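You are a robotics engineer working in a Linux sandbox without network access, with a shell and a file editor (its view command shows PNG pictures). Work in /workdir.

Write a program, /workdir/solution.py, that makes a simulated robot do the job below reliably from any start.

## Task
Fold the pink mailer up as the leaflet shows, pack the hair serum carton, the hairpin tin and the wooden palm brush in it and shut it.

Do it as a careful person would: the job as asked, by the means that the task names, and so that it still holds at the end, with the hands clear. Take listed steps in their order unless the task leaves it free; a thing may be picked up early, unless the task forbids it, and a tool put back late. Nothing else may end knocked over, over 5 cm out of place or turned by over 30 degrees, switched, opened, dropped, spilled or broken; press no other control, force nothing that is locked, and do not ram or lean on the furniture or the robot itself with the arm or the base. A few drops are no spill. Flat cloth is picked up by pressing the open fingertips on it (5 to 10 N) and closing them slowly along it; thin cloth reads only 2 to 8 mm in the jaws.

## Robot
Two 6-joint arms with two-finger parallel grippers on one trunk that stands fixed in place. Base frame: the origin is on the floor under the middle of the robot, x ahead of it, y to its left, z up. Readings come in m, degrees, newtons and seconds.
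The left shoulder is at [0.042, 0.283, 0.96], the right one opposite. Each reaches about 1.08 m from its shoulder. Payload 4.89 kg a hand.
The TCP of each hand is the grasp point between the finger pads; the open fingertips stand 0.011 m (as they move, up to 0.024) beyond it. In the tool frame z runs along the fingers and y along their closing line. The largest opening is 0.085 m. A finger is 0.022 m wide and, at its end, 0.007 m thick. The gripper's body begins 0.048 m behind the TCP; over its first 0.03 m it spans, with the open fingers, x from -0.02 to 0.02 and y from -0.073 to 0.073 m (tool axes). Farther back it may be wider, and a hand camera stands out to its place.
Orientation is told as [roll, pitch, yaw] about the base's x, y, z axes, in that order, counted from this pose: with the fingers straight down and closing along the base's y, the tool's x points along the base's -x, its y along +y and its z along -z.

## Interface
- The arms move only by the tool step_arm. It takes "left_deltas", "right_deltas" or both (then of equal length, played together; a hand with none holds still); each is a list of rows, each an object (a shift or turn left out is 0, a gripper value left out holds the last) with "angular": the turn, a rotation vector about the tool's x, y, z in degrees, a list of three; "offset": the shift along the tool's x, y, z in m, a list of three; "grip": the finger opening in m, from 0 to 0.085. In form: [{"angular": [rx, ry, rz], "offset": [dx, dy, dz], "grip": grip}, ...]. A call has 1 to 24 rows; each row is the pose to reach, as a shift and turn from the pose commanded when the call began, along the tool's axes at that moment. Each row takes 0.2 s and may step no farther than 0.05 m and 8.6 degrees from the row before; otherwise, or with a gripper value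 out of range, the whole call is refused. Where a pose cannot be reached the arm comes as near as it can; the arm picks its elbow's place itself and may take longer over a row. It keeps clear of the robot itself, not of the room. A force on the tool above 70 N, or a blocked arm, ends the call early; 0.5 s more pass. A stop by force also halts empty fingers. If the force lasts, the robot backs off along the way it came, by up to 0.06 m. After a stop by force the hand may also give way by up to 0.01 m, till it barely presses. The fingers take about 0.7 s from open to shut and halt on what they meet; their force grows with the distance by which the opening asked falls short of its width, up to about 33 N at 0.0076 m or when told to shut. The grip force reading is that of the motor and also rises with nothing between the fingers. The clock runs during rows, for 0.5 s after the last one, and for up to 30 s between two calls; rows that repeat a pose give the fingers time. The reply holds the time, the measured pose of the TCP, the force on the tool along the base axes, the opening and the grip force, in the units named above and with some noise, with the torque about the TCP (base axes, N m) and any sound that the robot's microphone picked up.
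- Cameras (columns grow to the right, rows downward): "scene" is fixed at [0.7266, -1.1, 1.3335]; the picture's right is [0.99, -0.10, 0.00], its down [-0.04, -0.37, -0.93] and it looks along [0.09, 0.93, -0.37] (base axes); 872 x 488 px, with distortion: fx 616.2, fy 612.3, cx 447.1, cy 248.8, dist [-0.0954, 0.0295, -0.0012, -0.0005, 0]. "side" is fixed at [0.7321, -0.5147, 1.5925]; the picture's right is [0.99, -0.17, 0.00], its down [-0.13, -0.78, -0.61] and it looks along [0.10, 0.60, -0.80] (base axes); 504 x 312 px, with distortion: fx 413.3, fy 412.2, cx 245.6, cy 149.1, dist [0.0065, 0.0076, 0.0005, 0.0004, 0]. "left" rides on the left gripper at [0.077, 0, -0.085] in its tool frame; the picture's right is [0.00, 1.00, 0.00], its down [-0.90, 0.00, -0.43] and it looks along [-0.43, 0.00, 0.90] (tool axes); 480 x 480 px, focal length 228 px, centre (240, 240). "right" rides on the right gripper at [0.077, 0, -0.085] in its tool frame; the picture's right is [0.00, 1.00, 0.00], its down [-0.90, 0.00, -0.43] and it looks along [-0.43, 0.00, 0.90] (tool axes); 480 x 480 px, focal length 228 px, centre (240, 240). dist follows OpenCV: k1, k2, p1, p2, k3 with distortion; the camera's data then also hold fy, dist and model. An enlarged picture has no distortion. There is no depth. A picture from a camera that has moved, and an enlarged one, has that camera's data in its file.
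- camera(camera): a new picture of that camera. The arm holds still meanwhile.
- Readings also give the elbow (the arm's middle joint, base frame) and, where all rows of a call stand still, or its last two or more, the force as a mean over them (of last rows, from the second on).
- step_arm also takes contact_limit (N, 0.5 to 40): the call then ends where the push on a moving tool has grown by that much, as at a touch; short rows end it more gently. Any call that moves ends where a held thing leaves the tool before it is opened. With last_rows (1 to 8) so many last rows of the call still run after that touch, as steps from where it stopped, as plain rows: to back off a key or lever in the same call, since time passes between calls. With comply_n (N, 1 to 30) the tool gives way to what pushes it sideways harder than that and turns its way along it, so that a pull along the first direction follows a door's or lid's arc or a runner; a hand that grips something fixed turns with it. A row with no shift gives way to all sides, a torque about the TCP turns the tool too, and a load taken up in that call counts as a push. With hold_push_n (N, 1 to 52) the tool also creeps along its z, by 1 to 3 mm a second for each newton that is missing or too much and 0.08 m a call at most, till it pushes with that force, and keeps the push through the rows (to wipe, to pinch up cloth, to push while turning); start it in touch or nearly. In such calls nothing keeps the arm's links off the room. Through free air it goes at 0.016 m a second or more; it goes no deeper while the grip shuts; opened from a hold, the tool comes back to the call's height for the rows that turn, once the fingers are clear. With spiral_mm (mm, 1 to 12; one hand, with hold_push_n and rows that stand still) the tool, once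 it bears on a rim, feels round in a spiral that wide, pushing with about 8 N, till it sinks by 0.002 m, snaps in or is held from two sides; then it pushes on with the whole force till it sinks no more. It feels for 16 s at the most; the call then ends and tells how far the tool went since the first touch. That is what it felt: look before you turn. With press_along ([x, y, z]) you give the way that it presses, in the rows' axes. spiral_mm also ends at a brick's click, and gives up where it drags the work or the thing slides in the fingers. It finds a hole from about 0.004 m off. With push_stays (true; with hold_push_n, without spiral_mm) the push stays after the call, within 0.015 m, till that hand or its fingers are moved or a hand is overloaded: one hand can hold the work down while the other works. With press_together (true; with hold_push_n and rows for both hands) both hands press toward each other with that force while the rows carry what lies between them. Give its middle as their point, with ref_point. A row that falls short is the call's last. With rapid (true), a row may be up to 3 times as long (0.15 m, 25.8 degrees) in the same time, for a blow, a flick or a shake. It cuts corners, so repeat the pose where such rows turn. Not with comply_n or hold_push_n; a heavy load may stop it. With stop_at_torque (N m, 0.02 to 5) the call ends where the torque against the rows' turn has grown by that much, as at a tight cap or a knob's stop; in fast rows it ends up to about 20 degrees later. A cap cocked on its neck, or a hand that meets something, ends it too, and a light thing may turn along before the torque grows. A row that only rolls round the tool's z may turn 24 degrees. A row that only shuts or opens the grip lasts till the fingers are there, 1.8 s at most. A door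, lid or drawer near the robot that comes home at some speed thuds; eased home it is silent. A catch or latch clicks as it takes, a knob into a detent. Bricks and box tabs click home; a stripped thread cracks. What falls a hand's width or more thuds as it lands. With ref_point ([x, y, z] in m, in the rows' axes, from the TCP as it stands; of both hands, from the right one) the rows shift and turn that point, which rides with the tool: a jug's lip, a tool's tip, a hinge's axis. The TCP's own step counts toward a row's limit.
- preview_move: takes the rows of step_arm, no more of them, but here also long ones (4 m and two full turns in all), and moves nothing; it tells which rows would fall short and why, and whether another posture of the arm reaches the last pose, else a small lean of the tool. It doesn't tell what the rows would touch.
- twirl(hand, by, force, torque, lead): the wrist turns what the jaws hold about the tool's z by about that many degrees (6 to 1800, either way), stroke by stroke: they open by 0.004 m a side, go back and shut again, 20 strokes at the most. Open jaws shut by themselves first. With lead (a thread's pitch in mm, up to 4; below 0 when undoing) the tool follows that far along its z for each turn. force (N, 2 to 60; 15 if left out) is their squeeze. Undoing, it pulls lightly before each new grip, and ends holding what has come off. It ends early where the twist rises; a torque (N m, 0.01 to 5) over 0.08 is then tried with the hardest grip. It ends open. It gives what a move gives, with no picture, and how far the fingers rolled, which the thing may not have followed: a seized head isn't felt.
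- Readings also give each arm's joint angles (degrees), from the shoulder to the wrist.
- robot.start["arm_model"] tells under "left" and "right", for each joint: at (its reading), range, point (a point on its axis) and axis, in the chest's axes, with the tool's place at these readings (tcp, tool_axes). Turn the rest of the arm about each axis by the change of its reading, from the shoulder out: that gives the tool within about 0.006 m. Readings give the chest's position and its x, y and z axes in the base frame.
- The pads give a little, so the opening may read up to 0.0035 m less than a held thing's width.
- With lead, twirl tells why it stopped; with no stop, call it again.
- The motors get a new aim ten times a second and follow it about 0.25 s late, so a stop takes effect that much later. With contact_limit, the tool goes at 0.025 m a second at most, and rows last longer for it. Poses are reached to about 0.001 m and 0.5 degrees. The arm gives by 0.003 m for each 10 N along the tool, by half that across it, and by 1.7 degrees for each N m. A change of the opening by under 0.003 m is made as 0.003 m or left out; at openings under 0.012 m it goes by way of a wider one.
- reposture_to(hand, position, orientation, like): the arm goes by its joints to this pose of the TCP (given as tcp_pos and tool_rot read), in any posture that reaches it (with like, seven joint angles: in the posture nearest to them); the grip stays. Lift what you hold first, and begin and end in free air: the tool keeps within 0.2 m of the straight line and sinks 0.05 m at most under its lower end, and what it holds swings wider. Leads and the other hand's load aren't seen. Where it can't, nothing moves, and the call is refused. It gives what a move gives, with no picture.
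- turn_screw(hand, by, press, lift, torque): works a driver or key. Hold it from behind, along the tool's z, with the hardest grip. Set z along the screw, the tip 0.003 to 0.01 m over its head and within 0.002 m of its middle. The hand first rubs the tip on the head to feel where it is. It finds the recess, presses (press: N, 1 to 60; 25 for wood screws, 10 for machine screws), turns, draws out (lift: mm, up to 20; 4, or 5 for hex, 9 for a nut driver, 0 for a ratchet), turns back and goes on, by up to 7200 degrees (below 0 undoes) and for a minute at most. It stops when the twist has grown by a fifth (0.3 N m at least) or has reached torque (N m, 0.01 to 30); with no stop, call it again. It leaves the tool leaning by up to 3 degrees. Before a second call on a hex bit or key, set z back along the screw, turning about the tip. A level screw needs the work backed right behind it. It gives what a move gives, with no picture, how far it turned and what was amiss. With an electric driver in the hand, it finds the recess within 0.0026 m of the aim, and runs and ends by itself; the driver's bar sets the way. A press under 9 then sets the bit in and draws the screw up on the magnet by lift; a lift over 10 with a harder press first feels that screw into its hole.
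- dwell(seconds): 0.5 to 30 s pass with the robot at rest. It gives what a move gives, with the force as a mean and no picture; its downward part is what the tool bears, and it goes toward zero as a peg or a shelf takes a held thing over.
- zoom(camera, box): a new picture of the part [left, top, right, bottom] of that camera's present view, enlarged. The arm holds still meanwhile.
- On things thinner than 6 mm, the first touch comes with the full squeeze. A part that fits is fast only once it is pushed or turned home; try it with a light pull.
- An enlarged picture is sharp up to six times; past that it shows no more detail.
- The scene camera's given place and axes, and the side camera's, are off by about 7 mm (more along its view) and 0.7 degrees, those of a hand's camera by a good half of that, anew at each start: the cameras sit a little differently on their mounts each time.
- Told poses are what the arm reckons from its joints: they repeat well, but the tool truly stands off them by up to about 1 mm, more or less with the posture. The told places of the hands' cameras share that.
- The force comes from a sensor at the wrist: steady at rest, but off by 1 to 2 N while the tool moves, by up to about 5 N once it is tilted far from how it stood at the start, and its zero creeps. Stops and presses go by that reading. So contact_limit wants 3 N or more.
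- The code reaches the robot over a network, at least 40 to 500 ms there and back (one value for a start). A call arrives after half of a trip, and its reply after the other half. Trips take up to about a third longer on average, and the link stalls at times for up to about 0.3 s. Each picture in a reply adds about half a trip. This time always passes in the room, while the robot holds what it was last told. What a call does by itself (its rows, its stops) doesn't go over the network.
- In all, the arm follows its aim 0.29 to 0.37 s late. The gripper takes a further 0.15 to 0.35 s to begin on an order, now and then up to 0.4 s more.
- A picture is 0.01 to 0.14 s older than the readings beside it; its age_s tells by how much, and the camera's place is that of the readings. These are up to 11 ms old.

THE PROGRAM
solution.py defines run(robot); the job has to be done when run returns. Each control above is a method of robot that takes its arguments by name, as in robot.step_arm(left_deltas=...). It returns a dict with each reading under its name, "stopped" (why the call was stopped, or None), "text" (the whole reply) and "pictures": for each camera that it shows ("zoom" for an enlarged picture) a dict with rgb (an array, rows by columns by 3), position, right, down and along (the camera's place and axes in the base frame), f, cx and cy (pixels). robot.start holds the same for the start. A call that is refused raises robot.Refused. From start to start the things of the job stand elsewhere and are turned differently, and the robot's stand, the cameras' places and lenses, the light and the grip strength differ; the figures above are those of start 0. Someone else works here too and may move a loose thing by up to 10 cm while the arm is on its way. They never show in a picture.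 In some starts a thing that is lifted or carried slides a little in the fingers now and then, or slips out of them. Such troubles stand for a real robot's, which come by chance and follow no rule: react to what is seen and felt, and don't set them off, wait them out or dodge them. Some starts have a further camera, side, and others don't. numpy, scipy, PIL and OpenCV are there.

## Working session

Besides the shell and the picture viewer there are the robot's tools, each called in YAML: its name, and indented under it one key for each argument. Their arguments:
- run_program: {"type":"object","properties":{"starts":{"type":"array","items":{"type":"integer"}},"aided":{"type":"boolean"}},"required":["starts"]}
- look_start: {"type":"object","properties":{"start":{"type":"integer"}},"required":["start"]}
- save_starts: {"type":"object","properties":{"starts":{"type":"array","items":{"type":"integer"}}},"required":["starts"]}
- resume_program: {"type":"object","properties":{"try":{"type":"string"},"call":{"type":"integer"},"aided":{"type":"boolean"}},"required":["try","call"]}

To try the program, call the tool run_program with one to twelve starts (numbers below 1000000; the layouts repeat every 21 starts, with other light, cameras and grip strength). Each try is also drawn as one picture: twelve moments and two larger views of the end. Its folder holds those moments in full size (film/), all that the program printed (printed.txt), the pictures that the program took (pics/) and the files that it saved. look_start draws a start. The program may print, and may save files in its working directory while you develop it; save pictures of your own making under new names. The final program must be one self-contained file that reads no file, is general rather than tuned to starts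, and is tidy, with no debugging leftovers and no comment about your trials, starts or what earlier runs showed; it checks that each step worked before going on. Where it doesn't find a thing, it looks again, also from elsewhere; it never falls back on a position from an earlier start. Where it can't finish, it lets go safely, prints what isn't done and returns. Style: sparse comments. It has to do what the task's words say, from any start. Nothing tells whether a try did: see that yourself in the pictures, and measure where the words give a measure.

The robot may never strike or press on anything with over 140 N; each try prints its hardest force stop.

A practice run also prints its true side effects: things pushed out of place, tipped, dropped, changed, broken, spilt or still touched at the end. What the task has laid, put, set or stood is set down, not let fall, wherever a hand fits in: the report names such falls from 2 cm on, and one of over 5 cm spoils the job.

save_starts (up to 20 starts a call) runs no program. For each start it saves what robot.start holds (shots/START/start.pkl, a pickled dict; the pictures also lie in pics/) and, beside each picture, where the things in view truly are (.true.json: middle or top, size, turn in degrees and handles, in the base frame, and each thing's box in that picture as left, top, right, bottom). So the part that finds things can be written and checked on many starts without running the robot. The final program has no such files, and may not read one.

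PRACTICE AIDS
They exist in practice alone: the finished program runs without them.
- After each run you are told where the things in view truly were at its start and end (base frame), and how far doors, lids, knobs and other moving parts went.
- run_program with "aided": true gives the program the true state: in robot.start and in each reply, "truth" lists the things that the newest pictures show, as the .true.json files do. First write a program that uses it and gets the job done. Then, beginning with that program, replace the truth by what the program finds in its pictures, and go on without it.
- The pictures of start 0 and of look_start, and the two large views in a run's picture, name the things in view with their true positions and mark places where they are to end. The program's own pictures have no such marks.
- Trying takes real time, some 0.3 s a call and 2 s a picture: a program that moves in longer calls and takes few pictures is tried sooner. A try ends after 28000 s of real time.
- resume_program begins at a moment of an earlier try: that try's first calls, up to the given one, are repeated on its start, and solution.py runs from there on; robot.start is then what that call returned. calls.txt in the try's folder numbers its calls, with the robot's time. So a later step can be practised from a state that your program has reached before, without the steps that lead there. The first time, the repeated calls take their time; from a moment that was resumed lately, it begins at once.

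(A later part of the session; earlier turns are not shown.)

```bash
cd /workdir; cat src/b_vision.py
```

```text
# ---- The mailer's shape. On the flat blank u runs from the front wall toward the lid, v to the left.

def oblong(u0, u1, v0, v1):
    return [(u0, v0), (u1, v0), (u1, v1), (u0, v1)]


class Panel:
    """A convex piece of the blank; its first corner lies on the crease that joins it to its parent."""

    def __init__(self, parent, outward, outline):
        self.parent = parent
        self.corners = np.column_stack([outline, np.zeros(len(outline))])
        self.axis = np.cross([*outward, 0], Z)
        sides = np.roll(self.corners, -1, 0) - self.corners
        lengths = np.linalg.norm(sides, axis=1)
        self.normals = np.cross(sides, Z) / lengths[:, None] * np.sign(np.cross(sides[0], sides[1])[2])
        self.offsets = (self.normals * self.corners).sum(1)
        spots = [(i, d / n) for i, n in enumerate(lengths) for d in np.arange(0.004, n - 0.003, 0.005)]
        self.rim = np.array([self.corners[i] + k * sides[i] for i, k in spots])
        self.out = self.normals[[i for i, _ in spots]]
        self.crease = np.zeros(len(spots), bool)

    def holds(self, points):
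        return (points @ self.normals.T < self.offsets).all(-1)


def blank():
    tuck = [(0.2205, 0.082), (0.265, 0.082), (0.2775, 0.0768), (0.2825, 0.064)]
    ear = np.array([(0.054, 0.095), (0.117, 0.095), (0.117, 0.118), (0.102, 0.1415), (0.054, 0.1415)])
    wing = [(0.122, 0.087), (0.214, 0.087), (0.19, 0.146), (0.166, 0.146), (0.145, 0.133), (0.128, 0.111)]
    inner = [(-0.0487, 0.174), (0.0487, 0.174), (0.0455, 0.24), (-0.0455, 0.24)]
    panels = {'base': Panel(None, (1, 0), oblong(-0.0515, 0.0515, -0.098, 0.098)),
              'front': Panel('base', (-1, 0), oblong(-0.0515, -0.12, -0.095, 0.095)),
              'back': Panel('base', (1, 0), oblong(0.0515, 0.121, -0.095, 0.095)),
              'lid': Panel('back', (1, 0), oblong(0.121, 0.2205, -0.087, 0.087)),
              'tuck': Panel('lid', (1, 0), tuck + [(u, -v) for u, v in tuck[::-1]])}
    for side, s in SIDE.items():
        for name, parent, outline in (('front ear', 'front', ear * (-1, 1)), ('back ear', 'back', ear),
                                      ('wing', 'lid', wing),
                                      ('outer', 'base', oblong(-0.0525, 0.0525, 0.098, 0.167)),
                                      ('top', side + ' outer', oblong(-0.0525, 0.0525, 0.167, 0.174)),
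                                      ('inner', side + ' top', inner)):
            panels[f'{side} {name}'] = Panel(parent, (0, s), np.array(outline) * (1, s))
    for panel in panels.values():
        if panel.parent:
            for a, b in ((panel, panels[panel.parent]), (panels[panel.parent], panel)):
                a.crease |= b.holds(a.rim + 0.001 * a.out)
    return panels


PANELS = blank()
FLAT = {name: 0.0 for name in PANELS if name != 'base'}


def placed(box):
    """Turn and shift of each panel into the base frame; box holds x, y, yaw and each crease's angle."""
    places = {'base': (rot(Z, box['yaw']), np.array([box['x'], box['y'], TABLE + CARD / 2]))}
    for name, panel in PANELS.items():
        if panel.parent:
            R, t = places[panel.parent]
            Q = rot(panel.axis, box[name])
            places[name] = (R @ Q, t + R @ (panel.corners[0] - Q @ panel.corners[0]))
    return places


def mailer_shape(box):
    return [PANELS[name].corners @ R.T + t for name, (R, t) in placed(box).items()]


def first_hit(places, eye, points):
    """How far along the rays from eye to points (1 at the points) the card is first met."""
    nearest = np.full(len(points), np.inf)
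    for name, (R, t) in places.items():
        start, rays = (eye - t) @ R, (points - eye) @ R
        k = -start[2] / np.where(np.abs(rays[:, 2]) < 1e-9, 1e-9, rays[:, 2])
        hit = (k > 0) & PANELS[name].holds(start + k[:, None] * rays)
        nearest[hit] = np.minimum(nearest[hit], k[hit])
    return nearest


# ---- Seeing.

def sample(image, pixels):
    return map_coordinates(image, [pixels[..., 1] - 0.5, pixels[..., 0] - 0.5], order=1, cval=np.nan)


def ramp(value, low, high):
    return np.clip((value - low) / (high - low), 0, 1)


def disc(size):
    return cv2.getStructuringElement(cv2.MORPH_ELLIPSE, (size, size))


class View:
    """A hand camera's picture. error is the camera's shift and turn on its mount, tint its colour cast."""

    def __init__(self, picture, camera, error, tint):
        self.camera = camera
        self.f, self.centre = picture['f'], np.array([picture['cx'], picture['cy']])
        self.told = np.array(picture['position']), np.array([picture[k] for k in ('right', 'down', 'along')]).T
        self.correct(error)
        self.rgb = cv2.GaussianBlur(picture['rgb'].astype(np.float32), (0, 0), 0.8)
        self.balance(tint)

    def correct(self, error):
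        position, axes = self.told
        self.eye, self.axes = position + axes @ error[:3], axes @ cv2.Rodrigues(error[3:])[0]

    def balance(self, tint):
        r, g, b = np.log(self.rgb + 10).transpose(2, 0, 1)
        red, blue, light = r - g - tint[0], b - g - tint[1], self.rgb.max(2)
        self.red, self.blue, self.light = red, blue, light
        self.pink = 2 * ramp(red + 0.6 * blue, -0.05, 0.33) * ramp(blue, -0.4, -0.25) - 1
        pink = ramp(self.pink, 0, 0.5)
        teal = ramp(-red, 0.15, 0.3) * ramp(-blue, -0.18, -0.1)
        yellow = ramp(-blue - red, 0.22, 0.32) * ramp(-blue, 0.36, 0.44) * ramp(red, -0.05, 0.02)
        spots = cv2.morphologyEx(r, cv2.MORPH_BLACKHAT, disc(11))
        bristles = cv2.morphologyEx(ramp(spots, 0.2, 0.35), cv2.MORPH_CLOSE, disc(21))
        bristles *= ramp(cv2.blur(red, (15, 15)), 0.06, 0.12) * ramp(-cv2.blur(blue, (15, 15)), 0.08, 0.15)
        brown = np.maximum(ramp(red, 0.17, 0.25) * ramp(-blue, 0.22, 0.32), bristles)
        brown *= 1 - cv2.morphologyEx(yellow, cv2.MORPH_CLOSE, disc(15)) * ramp(-red, -0.28, -0.2)
        wood = ramp(-blue, 0.12, 0.2) * ramp(-self.pink, 0, 0.5)
        rest = np.maximum(np.maximum(wood, pink), 0.2 * (light > 70))
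        self.evidence = {name: colour - (1 - colour) * rest
                         for name, colour in (('mailer', pink), ('carton', teal), ('tin', yellow), ('brush', brown))}

    def project(self, points):
        q = (points - self.eye) @ self.axes
        return self.centre + self.f * q[..., :2] / np.maximum(q[..., 2:], 0.01)

    def cover(self, polygons):
        mask = np.zeros(self.light.shape, np.uint8)
        for polygon in polygons:
            cv2.fillConvexPoly(mask, cv2.convexHull(np.int32(8 * self.project(polygon) - 4)), 1, shift=3)
        return mask


def overlap(views, thing, polygons):
    """Pixels that speak for the thing, less those that speak against it, within its outline."""
    total = 0.0
    for view in views:
        mask = view.cover(polygons)
        total += cv2.mean(view.evidence[thing], mask)[0] * cv2.countNonZero(mask)
    return total


def climb(score, state, steps, rounds=3):
    """Pattern search over the entries of state that steps names; the steps halve in each round."""
    best = score(state)
    for scale in 0.5 ** np.arange(rounds):
        for _ in range(12):
            before = best
            for key, step in steps.items():
                for sign in (1, -1):
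                    trial = {**state, key: state[key] + sign * scale * step}
                    value = score(trial)
                    if value > best:
                        state, best = trial, value
                        break
            if best == before:
                break
    return state


def edges(view, box):
    """Points of the card's outline where this view should show pink meeting something else."""
    places, parts = placed(box), []
    for index, (name, panel) in enumerate(PANELS.items()):
        R, t = places[name]
        rays = panel.rim - (view.eye - t) @ R
        rays /= np.linalg.norm(rays, axis=1, keepdims=True)
        along = np.cross(Z, panel.out)
        across = np.cross(along, rays)
        across *= np.sign((across * panel.out).sum(1, keepdims=True)) / np.linalg.norm(across, axis=1, keepdims=True)
        rim = panel.rim + CARD / 2 * np.where(panel.crease[:, None], across, -np.sign(rays[:, 2:]) * Z)
        cut = ~panel.crease & ((rays * panel.out).sum(1) < -0.6)
        part = (np.full(len(rim), index), rim, rim @ R.T + t, across @ R.T, along @ R.T, cut)
        parts.append([column[np.abs(rays[:, 2]) > 0.15] for column in part])
    index, local, points, outward, tangent, cut = map(np.concatenate, zip(*parts))
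    distance = np.linalg.norm(points - view.eye, axis=1)
    beyond = first_hit(places, view.eye, points + 0.005 * outward)
    pixels = view.project(points)
    keep = ((first_hit(places, view.eye, points) > 1 - 0.002 / distance)
            & (np.isinf(beyond) | cut & (beyond > 1 + 0.01 / distance))
            & ((pixels > 3) & (pixels < np.array(view.light.shape[::-1]) - 3)).all(1))
    points, pixels = points[keep], pixels[keep]
    normal = (view.project(points + 0.001 * tangent[keep]) - pixels) @ [[0, 1], [-1, 0]]
    normal /= np.linalg.norm(normal, axis=1, keepdims=True)
    normal *= 1000 * (normal * (view.project(points + 0.001 * outward[keep]) - pixels)).sum(1, keepdims=True)
    return {'index': index[keep], 'local': local[keep], 'pixels': pixels, 'normal': normal}


def match(view, edge, span):
    """Distance along each edge's normal to the nearest place where the pink ends; nan where there is none."""
    steps = np.arange(-span - 0.002, span + 0.0021, 0.0004)
    profile = sample(view.pink, edge['pixels'][:, None] + edge['normal'][:, None] * steps[:, None])
    here, after = profile[:, 5:-5], profile[:, 6:-4]
    ends = (here > 0) & (after <= 0) & (profile[:, :-10] > 0.4) & (np.minimum(profile[:, 8:-2], profile[:, 10:]) < -0.2)
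    found = np.where(ends, steps[5:-5] + 0.0004 * here / np.maximum(here - after, 1e-6), np.inf)
    best = found[np.arange(len(found)), np.abs(found).argmin(1)]
    return np.where(np.isfinite(best), best, np.nan)


def fit(views, box, slack, errors=None):
    """Moves the entries of box that slack names (with how far each may be off) onto the pictures' edges.
    With errors, a dict by camera, the cameras' mounting errors are fitted too."""
    keys, cameras = list(slack), list(errors or ())
    sigma = np.array([slack[k] for k in keys] + ([0.004] * 3 + [0.008] * 3) * len(cameras))
    prior = np.concatenate([[box[k] for k in keys], np.zeros(6 * len(cameras))])

    def unpack(z):
        values = prior + sigma * z
        for camera, error in zip(cameras, values[len(keys):].reshape(-1, 6)):
            errors[camera] = error
            for view in views:
                if view.camera == camera:
                    view.correct(error)
        return {**box, **dict(zip(keys, values))}

    def misses(z):
        R, t = map(np.array, zip(*placed(unpack(z)).values()))
        out = []
        for view, edge, shift in pairs:
            pixels = view.project((R[edge['index']] @ edge['local'][..., None])[..., 0] + t[edge['index']])
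            out.append(((pixels - edge['pixels']) * edge['normal']).sum(1) / (edge['normal'] ** 2).sum(1) - shift)
        return np.concatenate(out)

    z = np.zeros(len(sigma))
    for span in (0.012, 0.008, 0.005, 0.003, 0.002):
        now, pairs = unpack(z), []
        for view in views:
            edge = edges(view, now)
            shift = match(view, edge, span)
            found = ~np.isnan(shift)
            pairs.append((view, {k: v[found] for k, v in edge.items()}, shift[found]))
        miss = misses(z)
        J = np.column_stack([(misses(z + 1e-3 * d) - miss) / 1e-3 for d in np.eye(len(z))])
        step = np.zeros(len(z))
        for _ in range(6):
            weight = 0.003 ** -2 / (1 + ((miss + J @ step) / (span / 3)) ** 2)
            step = -np.linalg.solve(J.T * weight @ J + np.eye(len(z)), J.T * weight @ miss + z)
        z += step
    return unpack(z)


def agreement(views, box, span=0.0025):
    """Of the outline's points that aren't hidden, the shares that the pictures bear out and that they deny."""
    good = bad = 0
    for view in views:
        edge = edges(view, box)
        found = ~np.isnan(match(view, edge, span))
        inside = sample(view.evidence['mailer'], edge['pixels'] - 0.004 * edge['normal'])
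        good += found.sum()
        bad += (~found & (np.abs(inside) > 0.5)).sum()
    return good / (good + bad + 10), bad / (good + bad + 10)


def refind(views, box, loose, strides=(0.008, 4)):
    """The mailer's place and its loose creases, starting from what was expected."""
    steps = {'x': strides[0], 'y': strides[0], 'yaw': strides[1], **{name: 12 for name in loose}}

    def score(state):
        return overlap(views, 'mailer', mailer_shape(state)) - 20 * sum(abs(state[k] - box[k]) / steps[k] for k in steps)

    return fit(views, climb(score, box, steps), {'x': 0.005, 'y': 0.005, 'yaw': 2, **{name: 8 for name in loose}})


def search(views, box, loose, turns):
    """As refind, for a mailer that may lie anywhere near."""
    def score(state):
        return overlap(views, 'mailer', mailer_shape(state))

    shifts = (-0.1, -0.05, 0, 0.05, 0.1)
    starts = [max(({**box, 'x': box['x'] + dx, 'y': box['y'] + dy, 'yaw': box['yaw'] + turn}
                   for dx in shifts for dy in shifts), key=score) for turn in turns]
    starts = sorted(starts, key=score)[-4:]
    best = max((climb(score, start, {'x': 0.024, 'y': 0.024, 'yaw': 10}) for start in starts), key=score)
    return refind(views, best, loose)


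# ---- The goods.

class Good:
    """coloured: the heights between which it shows its colour; hold: the fingertips' height above its foot."""

    def __init__(self, length, width, height, corner, coloured, hold):
        self.width, self.height, self.hold = width, height, hold
        rim = [((length / 2 - corner[0]) * np.sign(cosd(a)) + corner[0] * cosd(a),
                (width / 2 - corner[1]) * np.sign(sind(a)) + corner[1] * sind(a)) for a in np.arange(5, 360, 10)]
        self.points = np.array([(u, v, z) for v, u in rim for z in coloured])


GOODS = {'carton': Good(0.1, 0.034, 0.018, (0, 0), (0, 0.018), 0.009),
         'tin': Good(0.071, 0.046, 0.016, (0.008, 0.008), (0.013, 0.016), 0.005),
         'brush': Good(0.087, 0.046, 0.018, (0.0435, 0.023), (0.001, 0.009), 0.0015)}


def good_shape(name, item):
    return [GOODS[name].points @ rot(Z, item['yaw']).T + [item['x'], item['y'], item['z']]]


def spot_good(view, name, foot):
    """The best place for this good on a level at height foot, and how much of it shows its colour there."""
    def score(item):
        return overlap([view], name, good_shape(name, item))

    scale = view.f / (view.eye[2] - foot)
    glow = cv2.GaussianBlur(np.maximum(view.evidence[name], 0), (0, 0), 0.02 * scale)
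    row, column = np.unravel_index(glow.argmax(), glow.shape)
    ray = view.axes @ [*(np.array([column, row]) + 0.5 - view.centre) / view.f, 1]
    x, y, _ = view.eye + ray * (foot + 0.01 - view.eye[2]) / min(ray[2], -0.1)
    starts = [{'x': x, 'y': y, 'z': foot, 'yaw': yaw} for yaw in (-60, 0, 60)]
    item = max((climb(score, start, {'x': 0.008, 'y': 0.008, 'yaw': 16}, 5) for start in starts), key=score)
    share = score(item) / max(cv2.countNonZero(view.cover(good_shape(name, item))), 200)
    return {**item, 'yaw': wrap(item['yaw'], 180)}, share
```

```bash
cd /workdir; cat src/c_arms.py
```

```text
# ---- Moving. A pose is (position, orientation, opening); an opening of None keeps the last.

def reach(opening):
    """How far the fingertips stand beyond the TCP."""
    return 0.0237 + np.sqrt(0.057 ** 2 - (opening / 2 - 0.0065) ** 2) - np.sqrt(0.057 ** 2 - 0.0065 ** 2)


def shifted(pose, by):
    return pose[0] + by, pose[1], pose[2]


def opened(pose, opening):
    return pose[0], pose[1], opening


def looking(target, lean, heading, roll, distance):
    """The pose from which the hand's camera has the target in its view, clear of the fingers."""
    R = rot(Z, heading) @ rot(Y, -lean) @ rot(Z, roll) @ DOWN
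    return target - R @ [0.077 - 0.2 * distance, 0, 0.98 * distance - 0.085], R, 0.085


def stretch(hand, pose):
    """How far the wrist has to be from the arm's mount."""
    return np.linalg.norm(pose[0] - 0.24 * pose[1][:, 2] - [0.06, 0.42 * SIDE[hand], 0.96])


class Frame:
    """The mailer's own axes (u, v, up), from the middle of its base."""

    def __init__(self, x, y, yaw):
        self.origin, self.yaw, self.axes = np.array([x, y, TABLE]), yaw, rot(Z, yaw)

    def point(self, q):
        return self.origin + self.axes @ q

    def tips(self, q, R, opening=0.0, offset=(0, 0, 0)):
        """Puts the point at offset (tool axes, from the middle of the fingertips) on q."""
        R = self.axes @ R
        return self.point(q) - R @ (np.array(offset) + reach(opening) * Z), R, opening

    def pushing(self, q, normal, R):
        """Shut fingertips over q, their leading corner on the plane through q that they push along normal."""
        return self.tips(q - normal * (0.011 * abs(R[:, 0] @ normal) + 0.007 * abs(R[:, 1] @ normal)), R)


class Arms:
    def __init__(self, robot):
        self.robot, self.reply, self.heard = robot, robot.start, ''
        self.aim = {hand: self.pose(hand) for hand in SIDE}

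    def pose(self, hand):
        R = Rotation.from_euler('xyz', self.reply[hand + '_tool_rot'], degrees=True).as_matrix() @ DOWN
        return np.array(self.reply[hand + '_tcp_pos']), R, None

    def force(self, hand):
        return np.array(self.reply[hand + '_ft_force'])

    def width(self, hand):
        return self.reply[hand + '_grip_width']

    def dwell(self, seconds):
        self.reply = self.robot.dwell(seconds=seconds)

    def move(self, hand, *poses, step=0.04, turn=8.0, hold=0, laden=False, **options):
        """Goes through the poses; True if a contact_limit ended the move."""
        rows, last = [], self.aim[hand]
        for p, R, opening in poses:
            spin = Rotation.from_matrix(last[1].T @ R).as_rotvec()
            count = int(max(np.linalg.norm(p - last[0]) / step, np.degrees(np.linalg.norm(spin)) / turn) - 1e-6) + 1
            rows += [(last[0] + k * (p - last[0]), last[1] @ cv2.Rodrigues(k * spin)[0], opening)
                     for k in np.arange(1, count + 1) / count]
            last = p, R
        rows += rows[-1:] * hold
        restarts = 0
        while rows:
            p0, R0, _ = self.aim[hand]
            deltas = [{'offset': (R0.T @ (p - p0)).tolist(),
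                       'angular': Rotation.from_matrix(R0.T @ R).as_rotvec(degrees=True).tolist(),
                       **({} if opening is None else {'grip': float(np.clip(opening, 0, 0.085))})}
                      for p, R, opening in rows[:24]]
            self.reply = self.robot.step_arm(**{hand + '_deltas': deltas}, **options)
            self.heard += ''.join(line for line in self.reply['text'].splitlines() if line.startswith('heard'))
            stop, short = self.reply['stopped'], 'out of reach' in self.reply['text']
            self.aim[hand] = self.pose(hand) if stop or short else rows[len(deltas) - 1]
            if short:
                raise Setback(f'the {hand} arm fell short')
            if not stop:
                rows = rows[24:]
            elif 'held thing left' in stop and not laden and restarts < 8:
                restarts += 1
                rows = rows[int(stop.split('row ')[1].split()[0]) - 1:]
                self.move(hand, rows[0], step=step, turn=turn)
            elif 'contact_limit' in options and 'held thing left' not in stop:
                return True
            else:
                raise Setback(f'the {hand} arm stopped: {stop}')
        return False
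```

```bash
cd /workdir; cat src/d_job.py
```

```text
# ---- The job.

PARKED = {'left': (np.array([0.5, 0.42, 1.02]), DOWN, None), 'right': (np.array([0.5, -0.3, 1.02]), DOWN, None)}
# (lean, heading, roll) of a hand that looks
LOOKOUTS = {'left': [(28, -105, 90), (25, -30, 30), (8, -60, 60)],
            'right': [(35, 100, -80), (38, 45, -45), (48, 70, -60)]}
ROLLED = {'left': [(25, -80, 0), (20, -25, 25), (10, -40, 110)],
          'right': [(35, 85, 0), (35, 45, -45), (35, 50, -115)]}
WIDE, CLOSE = [70, 10, 410, 350], [120, 80, 360, 320]
RAKED = rot(Y, -32) @ DOWN
LID_HINGE, LID = np.array([0.0515, 0, 0.071]), 0.0995
BOARD = TABLE + 0.008


def heading(angle):
    """The lid's direction, or the tuck's, at this many degrees from upright toward the front wall."""
    return np.array([-sind(angle), 0, cosd(angle)])


def sideways(s, angle, tilt):
    """Fingers pointing in from side s, closing across a flap that stands at angle."""
    z = -s * Y * cosd(tilt) - heading(angle) * sind(tilt)
    x = heading(angle) * cosd(tilt) - s * Y * sind(tilt)
    return np.column_stack([x, np.cross(z, x), z])


def leaning(angle, lean=58):
    """Fingers pointing in and down from the right, their tips in line along heading(angle)."""
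    z = Y * sind(lean) - Z * cosd(lean)
    return tool(z, heading(angle) - Y * (heading(angle) @ z) / z[1])


class Job:
    def __init__(self, robot):
        self.robot, self.arms = robot, Arms(robot)
        self.move = self.arms.move
        self.errors = {hand: np.zeros(6) for hand in SIDE}
        self.tints = {hand: np.zeros(2) for hand in SIDE}
        self.box, self.loose, self.fresh = None, set(), False
        self.holds = {hand: None for hand in SIDE}
        self.latched, self.packed = set(), {}
        self.tries = 0

    @property
    def frame(self):
        return Frame(self.box['x'], self.box['y'], self.box['yaw'])

    # Looking.

    def picture(self, hand, window=WIDE):
        picture = self.robot.zoom(camera=hand, box=window)['pictures']['zoom']
        return View(picture, hand, self.errors[hand], self.tints[hand])

    def view(self, hand, target, lookout, distance, window=WIDE):
        self.move(hand, looking(target, *lookout, distance), hold=1)
        return self.picture(hand, window)

    def park(self, hand):
        p, R, _ = self.arms.aim[hand]
        if np.linalg.norm(p - PARKED[hand][0]) > 0.01:
            self.move(hand, (np.array([p[0], p[1], max(p[2], 0.95)]), R, None), PARKED[hand])

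    def survey(self):
        """Finds the flat blank, and uses it to learn how each hand's camera sits and tints."""
        middle = np.array([0.81, 0.18, TABLE]) + [(0, 0, 0), (0, 0.1, 0), (0, -0.1, 0)][self.tries % 3]
        self.park('right')
        views = [self.view('left', middle, lookout, 0.4) for lookout in ROLLED['left'][:2]]
        box = search(views, {**FLAT, 'x': middle[0] - 0.05, 'y': middle[1], 'yaw': 0.0}, (), range(-180, 180, 20))
        if overlap(views, 'mailer', mailer_shape(box)) < 20000:
            raise Setback('the mailer is not in view')
        F = Frame(box['x'], box['y'], wrap(box['yaw']))
        views.append(self.view('left', F.point([0.04, 0, 0]), ROLLED['left'][2], 0.34))
        views.append(self.view('left', F.point([0.05, 0.14, 0]), (15, 0, -50), 0.19))
        self.park('left')
        views += [self.view('right', F.point([0.04, 0, 0]), lookout, 0.4) for lookout in ROLLED['right']]
        views.append(self.view('right', F.point([0, -0.14, 0]), (15, 50, 20), 0.19))
        self.box, self.fresh = self.calibrate(views, {**box, 'yaw': F.yaw}), True

    def calibrate(self, views, box):
        tints = {}
        for hand in SIDE:
            own = [view for view in views if view.camera == hand]
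            card = [(view.cover(mailer_shape(box)) > 0) & (view.light > 70) for view in own]
            colours = np.concatenate([np.column_stack([v.red[k], v.blue[k]]) for v, k in zip(own, card)])
            tints[hand] = np.median(colours, axis=0) - (0.31, 0.02)
            for view in own:
                view.balance(tints[hand])
        errors = dict(self.errors)
        box = fit(views, box, {'x': 0.02, 'y': 0.02, 'yaw': 5}, errors)
        if min(agreement([view], box)[0] for view in views) < 0.6:
            raise Setback('the pictures of the blank do not agree')
        self.errors, self.tints = errors, tints
        return box

    def expect(self, creases, loose=True):
        self.box.update(creases)
        self.loose = self.loose | set(creases) if loose else self.loose - set(creases)
        self.fresh = False

    def look(self, hand):
        """Measures where the mailer lies and how its loose creases stand."""
        if not self.holds[OTHER[hand]]:
            self.park(OTHER[hand])
        corners = np.concatenate(mailer_shape(self.box))
        middle = (corners.min(0) + corners.max(0)) / 2
        middle = (middle + self.frame.point([0, 0, 0.04])) / 2
        distance = 0.3 if len(self.latched) == 2 else 0.36
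        loose = sorted(self.loose)
        views = [self.view(hand, middle, lookout, distance) for lookout in LOOKOUTS[hand][:2]]
        box = refind(views, self.box, loose)
        if agreement(views, box)[0] < 0.6:
            views += [self.view(hand, middle, LOOKOUTS[hand][i], distance + 0.06) for i in (2, 0)]
            box = max(refind(views, box, loose), search(views, self.box, loose, range(-45, 46, 15)),
                      key=lambda b: agreement(views, b)[0])
            if agreement(views, box)[0] < 0.5:
                raise Setback('the mailer does not look as it should')
        self.box, self.fresh = box, True

    def confirm(self, hand):
        """A last glance, from where the hand stands, that the mailer has not been moved."""
        if agreement([self.picture(hand)], self.box, 0.006)[1] > 0.5:
            raise Setback('the mailer has been moved')

    def check(self, crease, low, high):
        if not low <= self.box[crease] <= high:
            raise Setback(f'the {crease} fold stands at {self.box[crease]:.0f} degrees')

    # Holding and carrying the mailer.

    def grasp(self, hand, what, over, shut, above=0.075):
        self.move(hand, shifted(over, above * Z), hold=1)
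        self.confirm(hand)
        self.holds[hand] = what
        self.move(hand, over, step=0.02)
        self.move(hand, shut, hold=4)
        if not 0.001 < self.arms.width(hand) < 0.014:
            raise Setback(f'the {hand} hand missed the {what}')

    def hold_front(self, hand, lean=25):
        if self.holds[hand] != 'front wall':
            s, F = SIDE[hand], self.frame
            R = rot(X, -lean * s) @ rot(Z, 90 * s) @ DOWN
            shut = F.tips([-0.0515, 0.05 * s, 0.04], R)
            self.grasp(hand, 'front wall', opened(F.tips([-0.0515 - 0.055 * cosd(self.box['front']), 0.05 * s, 0.04], R), 0.05), shut)
            self.expect({'front': 90})

    def hold_side(self, hand, height=0.04):
        if self.holds[hand] != 'side':
            s, F = SIDE[hand], self.frame
            shut = F.tips([0.012, 0.095 * s, height], RAKED)
            self.move(hand, F.tips([-0.04, 0.17 * s, 0.17], RAKED, 0.05))
            self.grasp(hand, 'side', opened(shut, 0.05), shut)

    def let_go(self, hand):
        if self.holds[hand]:
            self.move(hand, (self.arms.pose(hand)[0], self.arms.aim[hand][1], None))
            self.move(hand, opened(self.arms.aim[hand], 0.045), hold=3)
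            self.move(hand, shifted(self.arms.aim[hand], 0.1 * Z), step=0.02)
            self.holds[hand] = None

    def is_at(self, x, y, yaw, room=0.008):
        return np.hypot(self.box['x'] - x, self.box['y'] - y) < room and abs(wrap(self.box['yaw'] - yaw)) < 4

    def carry(self, hand, *stations):
        """Slides the held mailer through the stations (x, y, yaw)."""
        F = self.frame
        p, R = F.axes.T @ (self.arms.pose(hand)[0] - F.origin), F.axes.T @ self.arms.aim[hand][1]
        poses = [(G.point(p), G.axes @ R, None) for G in (Frame(*station) for station in stations)]
        self.fresh = False
        try:
            self.move(hand, *(shifted(pose, 0.001 * Z) for pose in poses), poses[-1], step=0.015, turn=5, hold=1, laden=True)
        finally:
            at, turned, _ = self.arms.pose(hand)
            M = turned @ R.T
            yaw = np.degrees(np.arctan2(M[1, 0], M[0, 0]))
            x, y, _ = at - rot(Z, yaw) @ p
            self.box.update(x=x, y=y, yaw=yaw)

    def swing(self, goal, lean):
        """Turns the blank by its front wall, well away from the goods."""
        self.hold_front('left', lean)
        turns = np.linspace(self.box['yaw'], goal[2], 4)
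        self.carry('left', *((x, 0.28, yaw) for x, yaw in zip((0.7, 0.7, 0.69), turns[:3])), goal)

    def bring(self, hand, goal):
        """Leaves the tray at goal, held by its side in this hand alone."""
        if not self.holds[hand] and not self.holds[OTHER[hand]]:
            self.park(OTHER[hand])
        self.hold_side(hand)
        self.let_go(OTHER[hand])
        if not self.is_at(*goal):
            self.park(OTHER[hand])
            self.carry(hand, goal)
        self.look(OTHER[hand])
        if not self.is_at(*goal, 0.015):
            raise Setback('the mailer slipped')

    # Folding the tray.

    def lift_edge(self, hand, F, edge, out, R, level, force, begin):
        """Presses the fingers' flank on a flap's cut edge and takes it up by friction."""
        def at(gap, height):
            return F.pushing(edge + out * gap + height * Z, -out, R)

        radius, gap, push = 0.069, 0.003, 0.0
        if begin > 15:
            gap = 0.0
            ready = at(0.015 - radius * (1 - cosd(begin)), 0.75 * radius * sind(min(begin, 55)))
            self.move(hand, at(0.015, 0.09), ready)
        else:
            self.move(hand, at(0.006, 0.012), at(0.006, level), at(gap, level), step=0.01, hold=2)
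            rest = self.arms.force(hand)
            while push < force:
                gap -= np.clip((force - push) / 3500, 0.001, 0.003)
                if gap < -0.018:
                    raise Setback('the edge of the card gave way')
                self.move(hand, at(gap, level), hold=2)
                push = (self.arms.force(hand) - rest) @ F.axes @ out
        arc = [t for t in (4, 8, 12, 16, 20, 25, 30, 38, 46, 55) if t >= min(begin, 55)]
        self.move(hand, *(at(gap * np.interp(t, [20, 55], [1, 0]) - radius * (1 - cosd(t)), level + 0.92 * radius * sind(t))
                          for t in arc), step=0.01, hold=1)

    def feel(self, hand, pose):
        """How far the surface under the fingertips lies above where pose expects it."""
        self.move(hand, shifted(pose, 0.008 * Z))
        self.move(hand, shifted(pose, -0.0025 * Z), step=0.004, hold=2)
        height = self.arms.pose(hand)[0][2] - pose[0][2]
        if height > 0.0025:
            raise Setback('something is under the fingers')
        return height

    def fold_front(self):
        if 82 < self.box['front'] < 105:
            return
        F, begin = self.frame, self.box['front']
        upright = rot(Y, 0.5) @ DOWN

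        def holder(s, z):
            return F.pushing(np.array([0.028, 0.02 * s, z]), -Z, rot(X, 45 * s) @ rot(Y, 12) @ DOWN)

        def wall(angle):
            along, normal = np.array([-cosd(angle), 0, sind(angle)]), np.array([sind(angle), 0, cosd(angle)])
            R = rot(X, -s * np.interp(angle, [90, 155], [0, 25])) @ rot(Y, np.interp(angle, [90, 110], [-2, -15])) @ DOWN
            return F.pushing([-0.0515, 0.04 * s, 0.0015] + 0.05 * along - 0.0015 * normal, normal, R)

        hand = min(SIDE, key=lambda h: max(stretch(h, F.tips([-0.08, 0.04 * SIDE[h], 0], upright)),
                                           stretch(OTHER[h], holder(SIDE[h], 0))))
        s, other = SIDE[hand], OTHER[hand]
        self.park(hand)
        self.move(other, holder(s, 0.16), holder(s, 0.03), hold=1)
        self.move(hand, F.tips([-0.15, 0.1 * s, 0.14], upright), F.tips([-0.135, 0.04 * s, 0.05], upright), hold=1)
        self.confirm(other)
        self.move(other, holder(s, 0.008))
        self.move(other, holder(s, -0.013), step=0.003, hold=2)
        self.expect({'front': 90, 'left front ear': -28, 'right front ear': -28})
        level = 0.0
        if begin < 1.5:
            top = F.tips([-0.095, 0.04 * s, CARD], upright)
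            level = self.feel(hand, top) + 0.0005
            self.move(hand, shifted(top, 0.009 * Z))
        self.lift_edge(hand, F, np.array([-0.12, 0.04 * s, 0]), -X, upright, level, 12 + 3 * self.tries, begin)
        self.move(hand, *map(wall, range(90, 161, 5)), step=0.01, hold=2)
        self.arms.dwell(8 + 6 * self.tries)
        self.move(hand, *map(wall, range(160, 79, -10)), shifted(wall(75), F.axes @ [-0.03, 0.03 * s, 0.08]))
        self.park(hand)
        self.move(other, holder(s, 0.12), step=0.02)
        self.look('left')
        self.check('front', 78, 108)

    def fold_back(self):
        """The blank is turned so that the back wall's end overhangs the table, where a finger gets under it."""
        if 78 < self.box['back'] < 105:
            return
        goal = (0.675, 0.28, -90)
        if not self.is_at(*goal):
            self.swing(goal, 0)
            self.let_go('left')
            self.look('left')
            if not self.is_at(*goal):
                raise Setback('the mailer slipped')
        F = self.frame

        def holder(z, lean):
            return F.tips([-0.03, 0, z], rot(Y, -lean) @ DOWN, 0.05, (0.011, 0, 0))

        def wall(angle):
            along, normal = np.array([cosd(angle), 0, sind(angle)]), np.array([-sind(angle), 0, cosd(angle)])
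            keys = [0, 45, 90, 135]
            z = unit(lerp(angle, keys, [(-0.15, 1, 0), (-0.32, 1, 0.1), (-0.35, 1, -0.15), (-0.45, 0.5, -1)]))
            x = lerp(angle, keys, [(0, 0, -1), (0.7, 0, -0.7), (1, 0, 0), (1, 0, 0)])
            r, v = lerp(angle, keys, [(0.056, -0.074), (0.056, -0.074), (0.05, -0.074), (0.045, -0.06)])
            return F.pushing([0.0515, v, 0.0015] + r * along - 0.0015 * normal, normal, tool(z, np.cross(z, x)))

        self.move('left', F.tips([-0.01, 0, 0.14], DOWN, 0.05), hold=1)
        self.confirm('left')
        self.move('left', holder(0.008, 0), holder(0.008, 20))
        self.move('left', holder(-0.011, 20), step=0.003, hold=2)
        self.move('right', (np.array([0.5, -0.1, 0.92]), rot(Y, -45) @ DOWN, 0.0))
        self.move('right', *(shifted(wall(0), by) for by in ([-0.09, 0, 0.06], [-0.08, 0, -0.02], [0, 0, -0.02], 0)), step=0.03)
        self.expect({'back': 86, 'left back ear': -28, 'right back ear': -28, 'lid': -37})
        self.move('right', *map(wall, range(5, 171, 5)), hold=2)
        self.arms.dwell(8 + 6 * self.tries)
        self.move('right', *map(wall, range(170, 69, -10)), shifted(wall(70), [-0.1, -0.03, 0]),
                  (np.array([0.5, -0.15, 0.95]), DOWN, None))
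        self.move('left', holder(0.01, 20), holder(0.01, 5), holder(0.14, 5), step=0.02)
        self.look('left')
        self.check('back', 74, 108)

    def fold_ears(self, hand):
< truncated lines 312-325 >
...      F = self.frame
        out = F.axes @ (s * Y)

        def ear(end, angle, r=0.036, back=0.0):
            inward = -end * X
            along, normal = s * Y * cosd(angle) + inward * sind(angle), inward * cosd(angle) - s * Y * sind(angle)
            R = rot(X, -55 * s) @ rot(Z, 90 * s + 25 * s * end * np.interp(angle, [50, 100], [1, 0])) @ DOWN
            return F.pushing([end * 0.0515, s * 0.095, 0.0185] + r * along - 0.0015 * normal - back * inward, normal, R)

        names = {-1: hand + ' front ear', 1: hand + ' back ear'}
        for end, name in names.items():
            if self.box[name] < 78:
                ready = ear(end, 0, 0.028, 0.045)
                self.move(hand, shifted(ready, 0.07 * out + 0.1 * Z), shifted(ready, 0.05 * out + 0.005 * Z), ready)
                self.move(hand, ear(end, 0, 0.032), *(ear(end, a) for a in range(10, 161, 10)), step=0.01, hold=6 + 15 * self.tries)
                self.move(hand, ear(end, 120), ear(end, 90), shifted(ear(end, 90), 0.09 * out + 0.03 * Z), step=0.02)
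                self.expect({name: 88})
        self.move(hand, shifted(self.arms.aim[hand], 0.08 * Z))
        self.look(hand)
        for name in names.values():
            self.check(name, 76, 112)

    def fold_side(self, hand):
        """Outer wall up, over the ears, inner wall down, till its tab clicks into the base."""
        s, other, first = SIDE[hand], OTHER[hand], not self.latched
        self.hold_side(other, 0.032)
        self.let_go(hand)
        if first:
            # Pressing the clamped ears down squares the front and back walls.
            self.move(other, self.frame.tips([0.012, -0.095 * s, 0.01], RAKED), step=0.003, hold=2)
            self.expect({'front': 90, 'back': 90, other + ' front ear': 90, other + ' back ear': 90})
        self.look(hand)
        F, u = self.frame, -0.022
        upright = rot(X, 0.5 * s) @ rot(Z, -90 * s) @ DOWN

        def inner(outer, fold, R, u=u):
            top = np.array([0.098 + 0.069 * cosd(outer), 0.0015 + 0.069 * sind(outer)])
            v, z = top + 0.007 * np.array([cosd(outer + 10), sind(outer + 10)]) + 0.047 * np.array([cosd(outer + fold), sind(outer + fold)])
            normal = np.array([0, -s * sind(outer + fold), cosd(outer + fold)])
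            return F.pushing([u, s * v, z] - 0.0015 * normal, normal, R)

        def jaws(outside, z, opening):
            return F.tips([0.03, s * (outside - opening / 2), z], RAKED, opening)

        edge = np.array([u, 0.24 * s, 0])
        beside = F.pushing(edge + 0.006 * s * Y, -s * Y, upright)
        self.move(hand, F.tips([u, 0.26 * s, 0.14], DOWN), shifted(beside, 0.08 * Z))
        level = self.feel(hand, beside) - 0.0002
        self.expect({f'{hand} {name}': 90 for name in ('outer', 'top', 'inner')})
        self.lift_edge(hand, F, edge, s * Y, upright, level, 8 + 3 * self.tries, 0)
        self.move(hand, inner(0, 90, upright), inner(10, 95, upright), *(inner(a, 90, upright) for a in range(20, 81, 10)),
                  inner(90, 85, upright), step=0.008, hold=1)
        self.move(hand, inner(90, 85, DOWN, -0.005), inner(90, 85, RAKED, 0.025), step=0.01)
        self.move(hand, *(jaws(0.048 + w, 0.091, w) for w in (0.02, 0.04, 0.06)), hold=2)
        if first:
            self.move(other, (self.arms.pose(other)[0] - 0.003 * Z, self.arms.aim[other][1], None))
        self.holds[hand] = 'side'
        self.move(hand, jaws(0.108, 0.065, 0.06), jaws(0.104, 0.062, 0.048), jaws(0.102, 0.06, 0.036), jaws(0.102, 0.06, 0.036),
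                  jaws(0.102, 0.038, 0.036), step=0.004, hold=1)
        self.move(hand, *(jaws(0.1003, 0.035, w) for w in (0.03, 0.022, 0.015, 0.012)), step=0.003, hold=2)
        self.move(hand, opened(self.arms.aim[hand], 0.0), hold=3)
        if not 0.007 < self.arms.width(hand) < 0.016:
            raise Setback(f'the {hand} side wall is not between the fingers')
        self.arms.heard = ''
        for z, opening in ((0.035, 0.011), (0.017, 0.011), (0.01, 0.011), (0.014, 0.011), (0.014, 0), (0.005, 0), (-0.004, 0),
                           (-0.011, 0), (-0.009, 0.012), (0.014, 0.012), (0.014, 0), (0, 0), (-0.012, 0), (-0.01, 0.012)):
            self.move(hand, opened(jaws(0.1003, z, 0.012), opening), step=0.002, hold=3)
            if 'click' in self.arms.heard:
                break
        else:
            raise Setback(f'the {hand} tab did not click')
        self.move(hand, (self.arms.pose(hand)[0] - 0.002 * Z, self.arms.aim[hand][1], 0.0), hold=3)
        self.latched.add(hand)
        self.expect({f'{hand} {name}': 90 for name in ('outer', 'top', 'inner', 'front ear', 'back ear')}, loose=False)
        self.expect({'front': 90, 'back': 90}, loose=False)

    # Packing.

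    def find(self, name):
        for x, y, lookout, distance in ((0.81, -0.17, (0, 0, 90), 0.32), (0.81, -0.17, (25, 0, 0), 0.34),
                                        (0.78, 0.0, (20, 90, 0), 0.34), (0.8, -0.33, (15, 0, 0), 0.34)):
            item, share = spot_good(self.view('right', np.array([x, y, TABLE]), lookout, distance), name, BOARD)
            if share > 0.35:
                return item
        raise Setback(f'the {name} is not in view')

    def pick(self, name):
        good, item = GOODS[name], self.find(name)
        opening = good.width + 0.026

        def over(z, opening=opening):
            F = Frame(item['x'], item['y'], wrap(item['yaw'] + 30, 180) - 30)
            return F.tips([0, 0, z - TABLE], rot(Z, 90) @ DOWN, opening)

        for _ in range(4):
            self.move('right', over(BOARD + 0.07), hold=1)
            seen, share = spot_good(self.picture('right', CLOSE), name, BOARD)
            if share < 0.35:
                raise Setback(f'the {name} has been moved')
            off = np.hypot(seen['x'] - item['x'], seen['y'] - item['y']), abs(wrap(seen['yaw'] - item['yaw'], 180))
            item = seen
            if off[0] < 0.008 and off[1] < 10:
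                break
        self.move('right', over(BOARD + 0.025), hold=1)
        self.move('right', over(TABLE - 0.003), step=0.003, contact_limit=4)
        foot = self.arms.pose('right')[0][2] - reach(opening)
        if foot > BOARD + 0.004:
            raise Setback(f'a finger landed on something beside the {name}')
        grip = over(foot + good.hold, good.width)
        self.move('right', opened(grip, opening), step=0.004)
        self.move('right', opened(grip, good.width - 0.006), hold=4)
        self.holds['right'] = name
        self.move('right', shifted(self.arms.aim['right'], 0.028 * Z), step=0.007, hold=1, laden=True)
        if abs(self.arms.width('right') - good.width + 0.001) > 0.0035:
            raise Setback(f'the {name} is not in the fingers')

    def pack(self, name):
        """The open hand fits in at the middle only, so the goods are stacked there."""
        good, goal = GOODS[name], (0.71, 0.12, 8)
        if not self.is_at(*goal, 0.03):
            self.bring('left', goal)
        if self.holds['left'] or self.holds['right']:
            self.let_go('left')
            self.let_go('right')
            self.look('right')
        self.pick(name)
        F, level = self.frame, CARD + sum(GOODS[other].height for other in self.packed)

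        def held(v, z):
            return opened(F.tips([0, v, z + good.hold], rot(Z, 90) @ DOWN, good.width), None)

        self.move('right', held(-0.19, 0.036), held(-0.17, 0.088), held(0, 0.088), step=0.02, hold=1, laden=True)
        self.confirm('right')
        lowest = max(level - 0.003, 0.022 - good.hold)
        self.move('right', held(0, lowest + 0.018), step=0.012, hold=1, laden=True)
        self.move('right', held(0, lowest), step=0.002, contact_limit=3, laden=True)
        self.move('right', opened(self.arms.aim['right'], good.width + 0.005), hold=4)
        self.holds['right'] = None
        self.move('right', held(0, 0.11), step=0.015, hold=1)
        item, share = spot_good(self.picture('right', CLOSE), name, TABLE + level)
        u, v, _ = F.axes.T @ ([item['x'], item['y'], TABLE] - F.origin)
        if share < 0.2 or abs(u) > 0.03 or abs(v) > 0.06:
            raise Setback(f'the {name} is not seen in the mailer')
        self.packed[name] = item
        self.move('right', held(-0.1, 0.16))

    # Shutting.

    def fold_tuck(self):
        self.bring('left', (0.69, 0.11, -8))
        if self.box['tuck'] > 35:
            return
        F, lid = self.frame, self.box['lid']

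        def at(angle, v, opening):
            q = LID_HINGE + LID * heading(lid) + 0.034 * heading(lid + angle) - v * Y
            return opened(F.tips(q, sideways(-1, lid + angle, 35)), opening)

        begin = self.box['tuck']
        self.move('right', F.tips([0.02, -0.19, 0.18], rot(X, 45) @ rot(Z, -90) @ DOWN, 0.07),
                  at(begin, 0.12, 0.07), at(begin, 0.06, 0.07))
        self.move('right', at(begin, 0.06, 0.0), hold=5)
        self.expect({'tuck': 52})
        self.move('right', *(at(a, 0.06, 0.0) for a in np.arange(begin + 5, 101, 5)), hold=3)
        self.move('right', *(at(a, 0.06, 0.0) for a in range(92, 51, -8)))
        self.move('right', at(52, 0.06, 0.04), hold=3)
        self.move('right', at(52, 0.19, 0.04))
        self.look('right')
        self.check('tuck', 35, 85)

    def fold_wing(self, hand):
        s, name = SIDE[hand], hand + ' wing'
        goal = (0.69, 0.11, -8) if hand == 'right' else (0.7, 0.12, 8)
        if not (self.holds[OTHER[hand]] and self.fresh and self.is_at(*goal, 0.015)):
            self.bring(OTHER[hand], goal)
        if self.box[name] > 92:
            return
        F, lid = self.frame, self.box['lid']

        def at(out, ahead, opening=0.07):
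            q = LID_HINGE + 0.06 * heading(lid) + (ahead - opening / 2) * heading(lid + 90) + s * (0.087 + out) * Y
            return F.tips(q, sideways(s, lid, 28), opening, (0.011, 0, 0))

        self.move(hand, F.tips([0.02, 0.22 * s, 0.18], rot(X, -45 * s) @ rot(Z, 90 * s) @ DOWN, 0.07),
                  at(0.1, -0.035), at(0.036, -0.035))
        self.expect({name: 95})
        sweep = (0.036, 0.0), (0.033, 0.028), (0.018, 0.042), (0, 0.045), (-0.018, 0.044), (-0.032, 0.04)
        self.move(hand, *(at(*spot) for spot in sweep), step=0.006, hold=1)
        self.move(hand, *(at(-0.032, w - 0.0015, w) for w in (0.04, 0.025, 0.014 - 0.002 * self.tries)), hold=4)
        self.arms.dwell(8 + 8 * self.tries)
        self.move(hand, at(-0.032, 0.043), hold=3)
        self.move(hand, at(0.08, 0.043), step=0.015)
        self.move(hand, F.tips([0.02, 0.22 * s, 0.2], rot(X, -45 * s) @ rot(Z, 90 * s) @ DOWN, 0.07))
        self.look(hand)
        self.check(name, 90.5, 115)

    def shut(self):
        """One finger pushes the lid, the other bends the tuck in till it has passed the front wall."""
        goal = (0.7, 0.1, 0)
        if self.holds['left'] or not self.is_at(*goal, 0.015):
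            self.hold_side('left')
            self.carry('left', goal)
            self.let_go('left')
            self.look('right')
        F, lid = self.frame, self.box['lid']

        def holder(v, z):
            return F.tips([0.01, v, z], rot(X, -65) @ DOWN, 0.025, (0, -0.0125, 0))

        def push(angle):
            q = LID_HINGE + 0.065 * heading(angle) - 0.0015 * heading(angle + 90) - 0.06 * Y
            return F.pushing(q, heading(angle + 90), leaning(25))

        def wedge(angle, tuck, roll=None, gap=None):
            fold = LID_HINGE + LID * heading(angle)
            on_lid = fold - 0.035 * heading(angle) - 0.0015 * heading(angle + 90)
            on_tuck = fold + 0.035 * heading(angle + tuck) - 0.0015 * heading(angle + tuck + 90)
            roll = angle + tuck / 2 if roll is None else roll
            R = leaning(roll)
            opening = (np.linalg.norm(on_tuck - on_lid) if gap is None else gap) / abs(R[:, 1] @ heading(roll))
            return F.tips(on_lid - 0.06 * Y, R, opening, (0.011 * np.sign(R[:, 0] @ heading(roll + 90)), -opening / 2, 0))

        self.move('left', holder(0.2, 0.16), holder(0.12, 0.1), hold=1)
        self.confirm('left')
        self.move('left', holder(0.0955, 0.085))
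        self.move('left', holder(0.0955, 0.062), step=0.003, hold=2)
        self.move('right', F.tips([0.04, -0.2, 0.19], leaning(60, 45)), shifted(push(lid - 25), F.axes @ [0, -0.1, 0.03]), push(lid - 25))
        self.expect({'lid': 90})
        self.move('right', *map(push, np.arange(lid - 20, 30, 6)),
                  *(wedge(30, 52, 25, gap) for gap in (0, 0.015, 0.03, 0.045, 0.063)), hold=2)
        self.move('right', *(wedge(30 + k, 52 + k * 65 / 15) for k in range(16)), hold=3)
        self.move('right', *(wedge(a, 117) for a in range(47, 64, 2)), hold=1)
        self.move('right', *(wedge(63, 117, *k) for k in ((115, 0.045), (108, 0.05), (100, 0.06), (90, 0.07))), hold=2)
        self.move('right', *(wedge(a, 90, 90, 0.07) for a in range(66, 94, 3)), hold=2)
        self.arms.dwell(25)
        level = wedge(90, 90, 90, 0.07)
        self.move('right', shifted(level, 0.02 * Z), shifted(level, [0, -0.08, 0.08]), step=0.01)
        self.move('left', holder(0.0955, 0.085), holder(0.18, 0.14), step=0.01)
        self.expect({'tuck': 90})
        self.expect({'left wing': 93, 'right wing': 93}, loose=False)
        self.look('right')
        self.check('lid', 85, 98)
        self.check('tuck', 82, 105)

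    # Going through the steps.

    def withdraw(self):
        for hand in SIDE:
            self.let_go(hand)
        for hand in SIDE:
            self.park(hand)

    def attempt(self, step, *args):
        for self.tries in range(4):
            try:
                if self.tries:
                    self.withdraw()
                    if self.box:
                        self.look('left')
                return step(*args)
            except Setback as setback:
                trouble = setback
                print('Setback:', trouble)
        raise GiveUp(trouble)

    def steps(self):
        return [('finding the mailer', self.survey), ('the front wall', self.fold_front), ('the back wall', self.fold_back),
                ('the right ears', self.fold_ears, 'right'), ('the left ears', self.fold_ears, 'left'),
                ('the right side', self.fold_side, 'right'), ('the left side', self.fold_side, 'left'),
                *((f'packing the {name}', self.pack, name) for name in GOODS),
                ('the left wing', self.fold_wing, 'left'), ('the tuck', self.fold_tuck),
                ('the right wing', self.fold_wing, 'right'), ('shutting the lid', self.shut)]


def run(robot):
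    job = Job(robot)
    steps = job.steps()
    try:
        while steps:
            job.attempt(*steps[0][1:])
            steps.pop(0)
        print('The mailer is folded, packed and shut.')
    except GiveUp as trouble:
        print(f'Gave up ({trouble}). Not done:', ', '.join(step[0] for step in steps))
    try:
        job.withdraw()
    except Setback as trouble:
        print('The hands may not be clear:', trouble)
```

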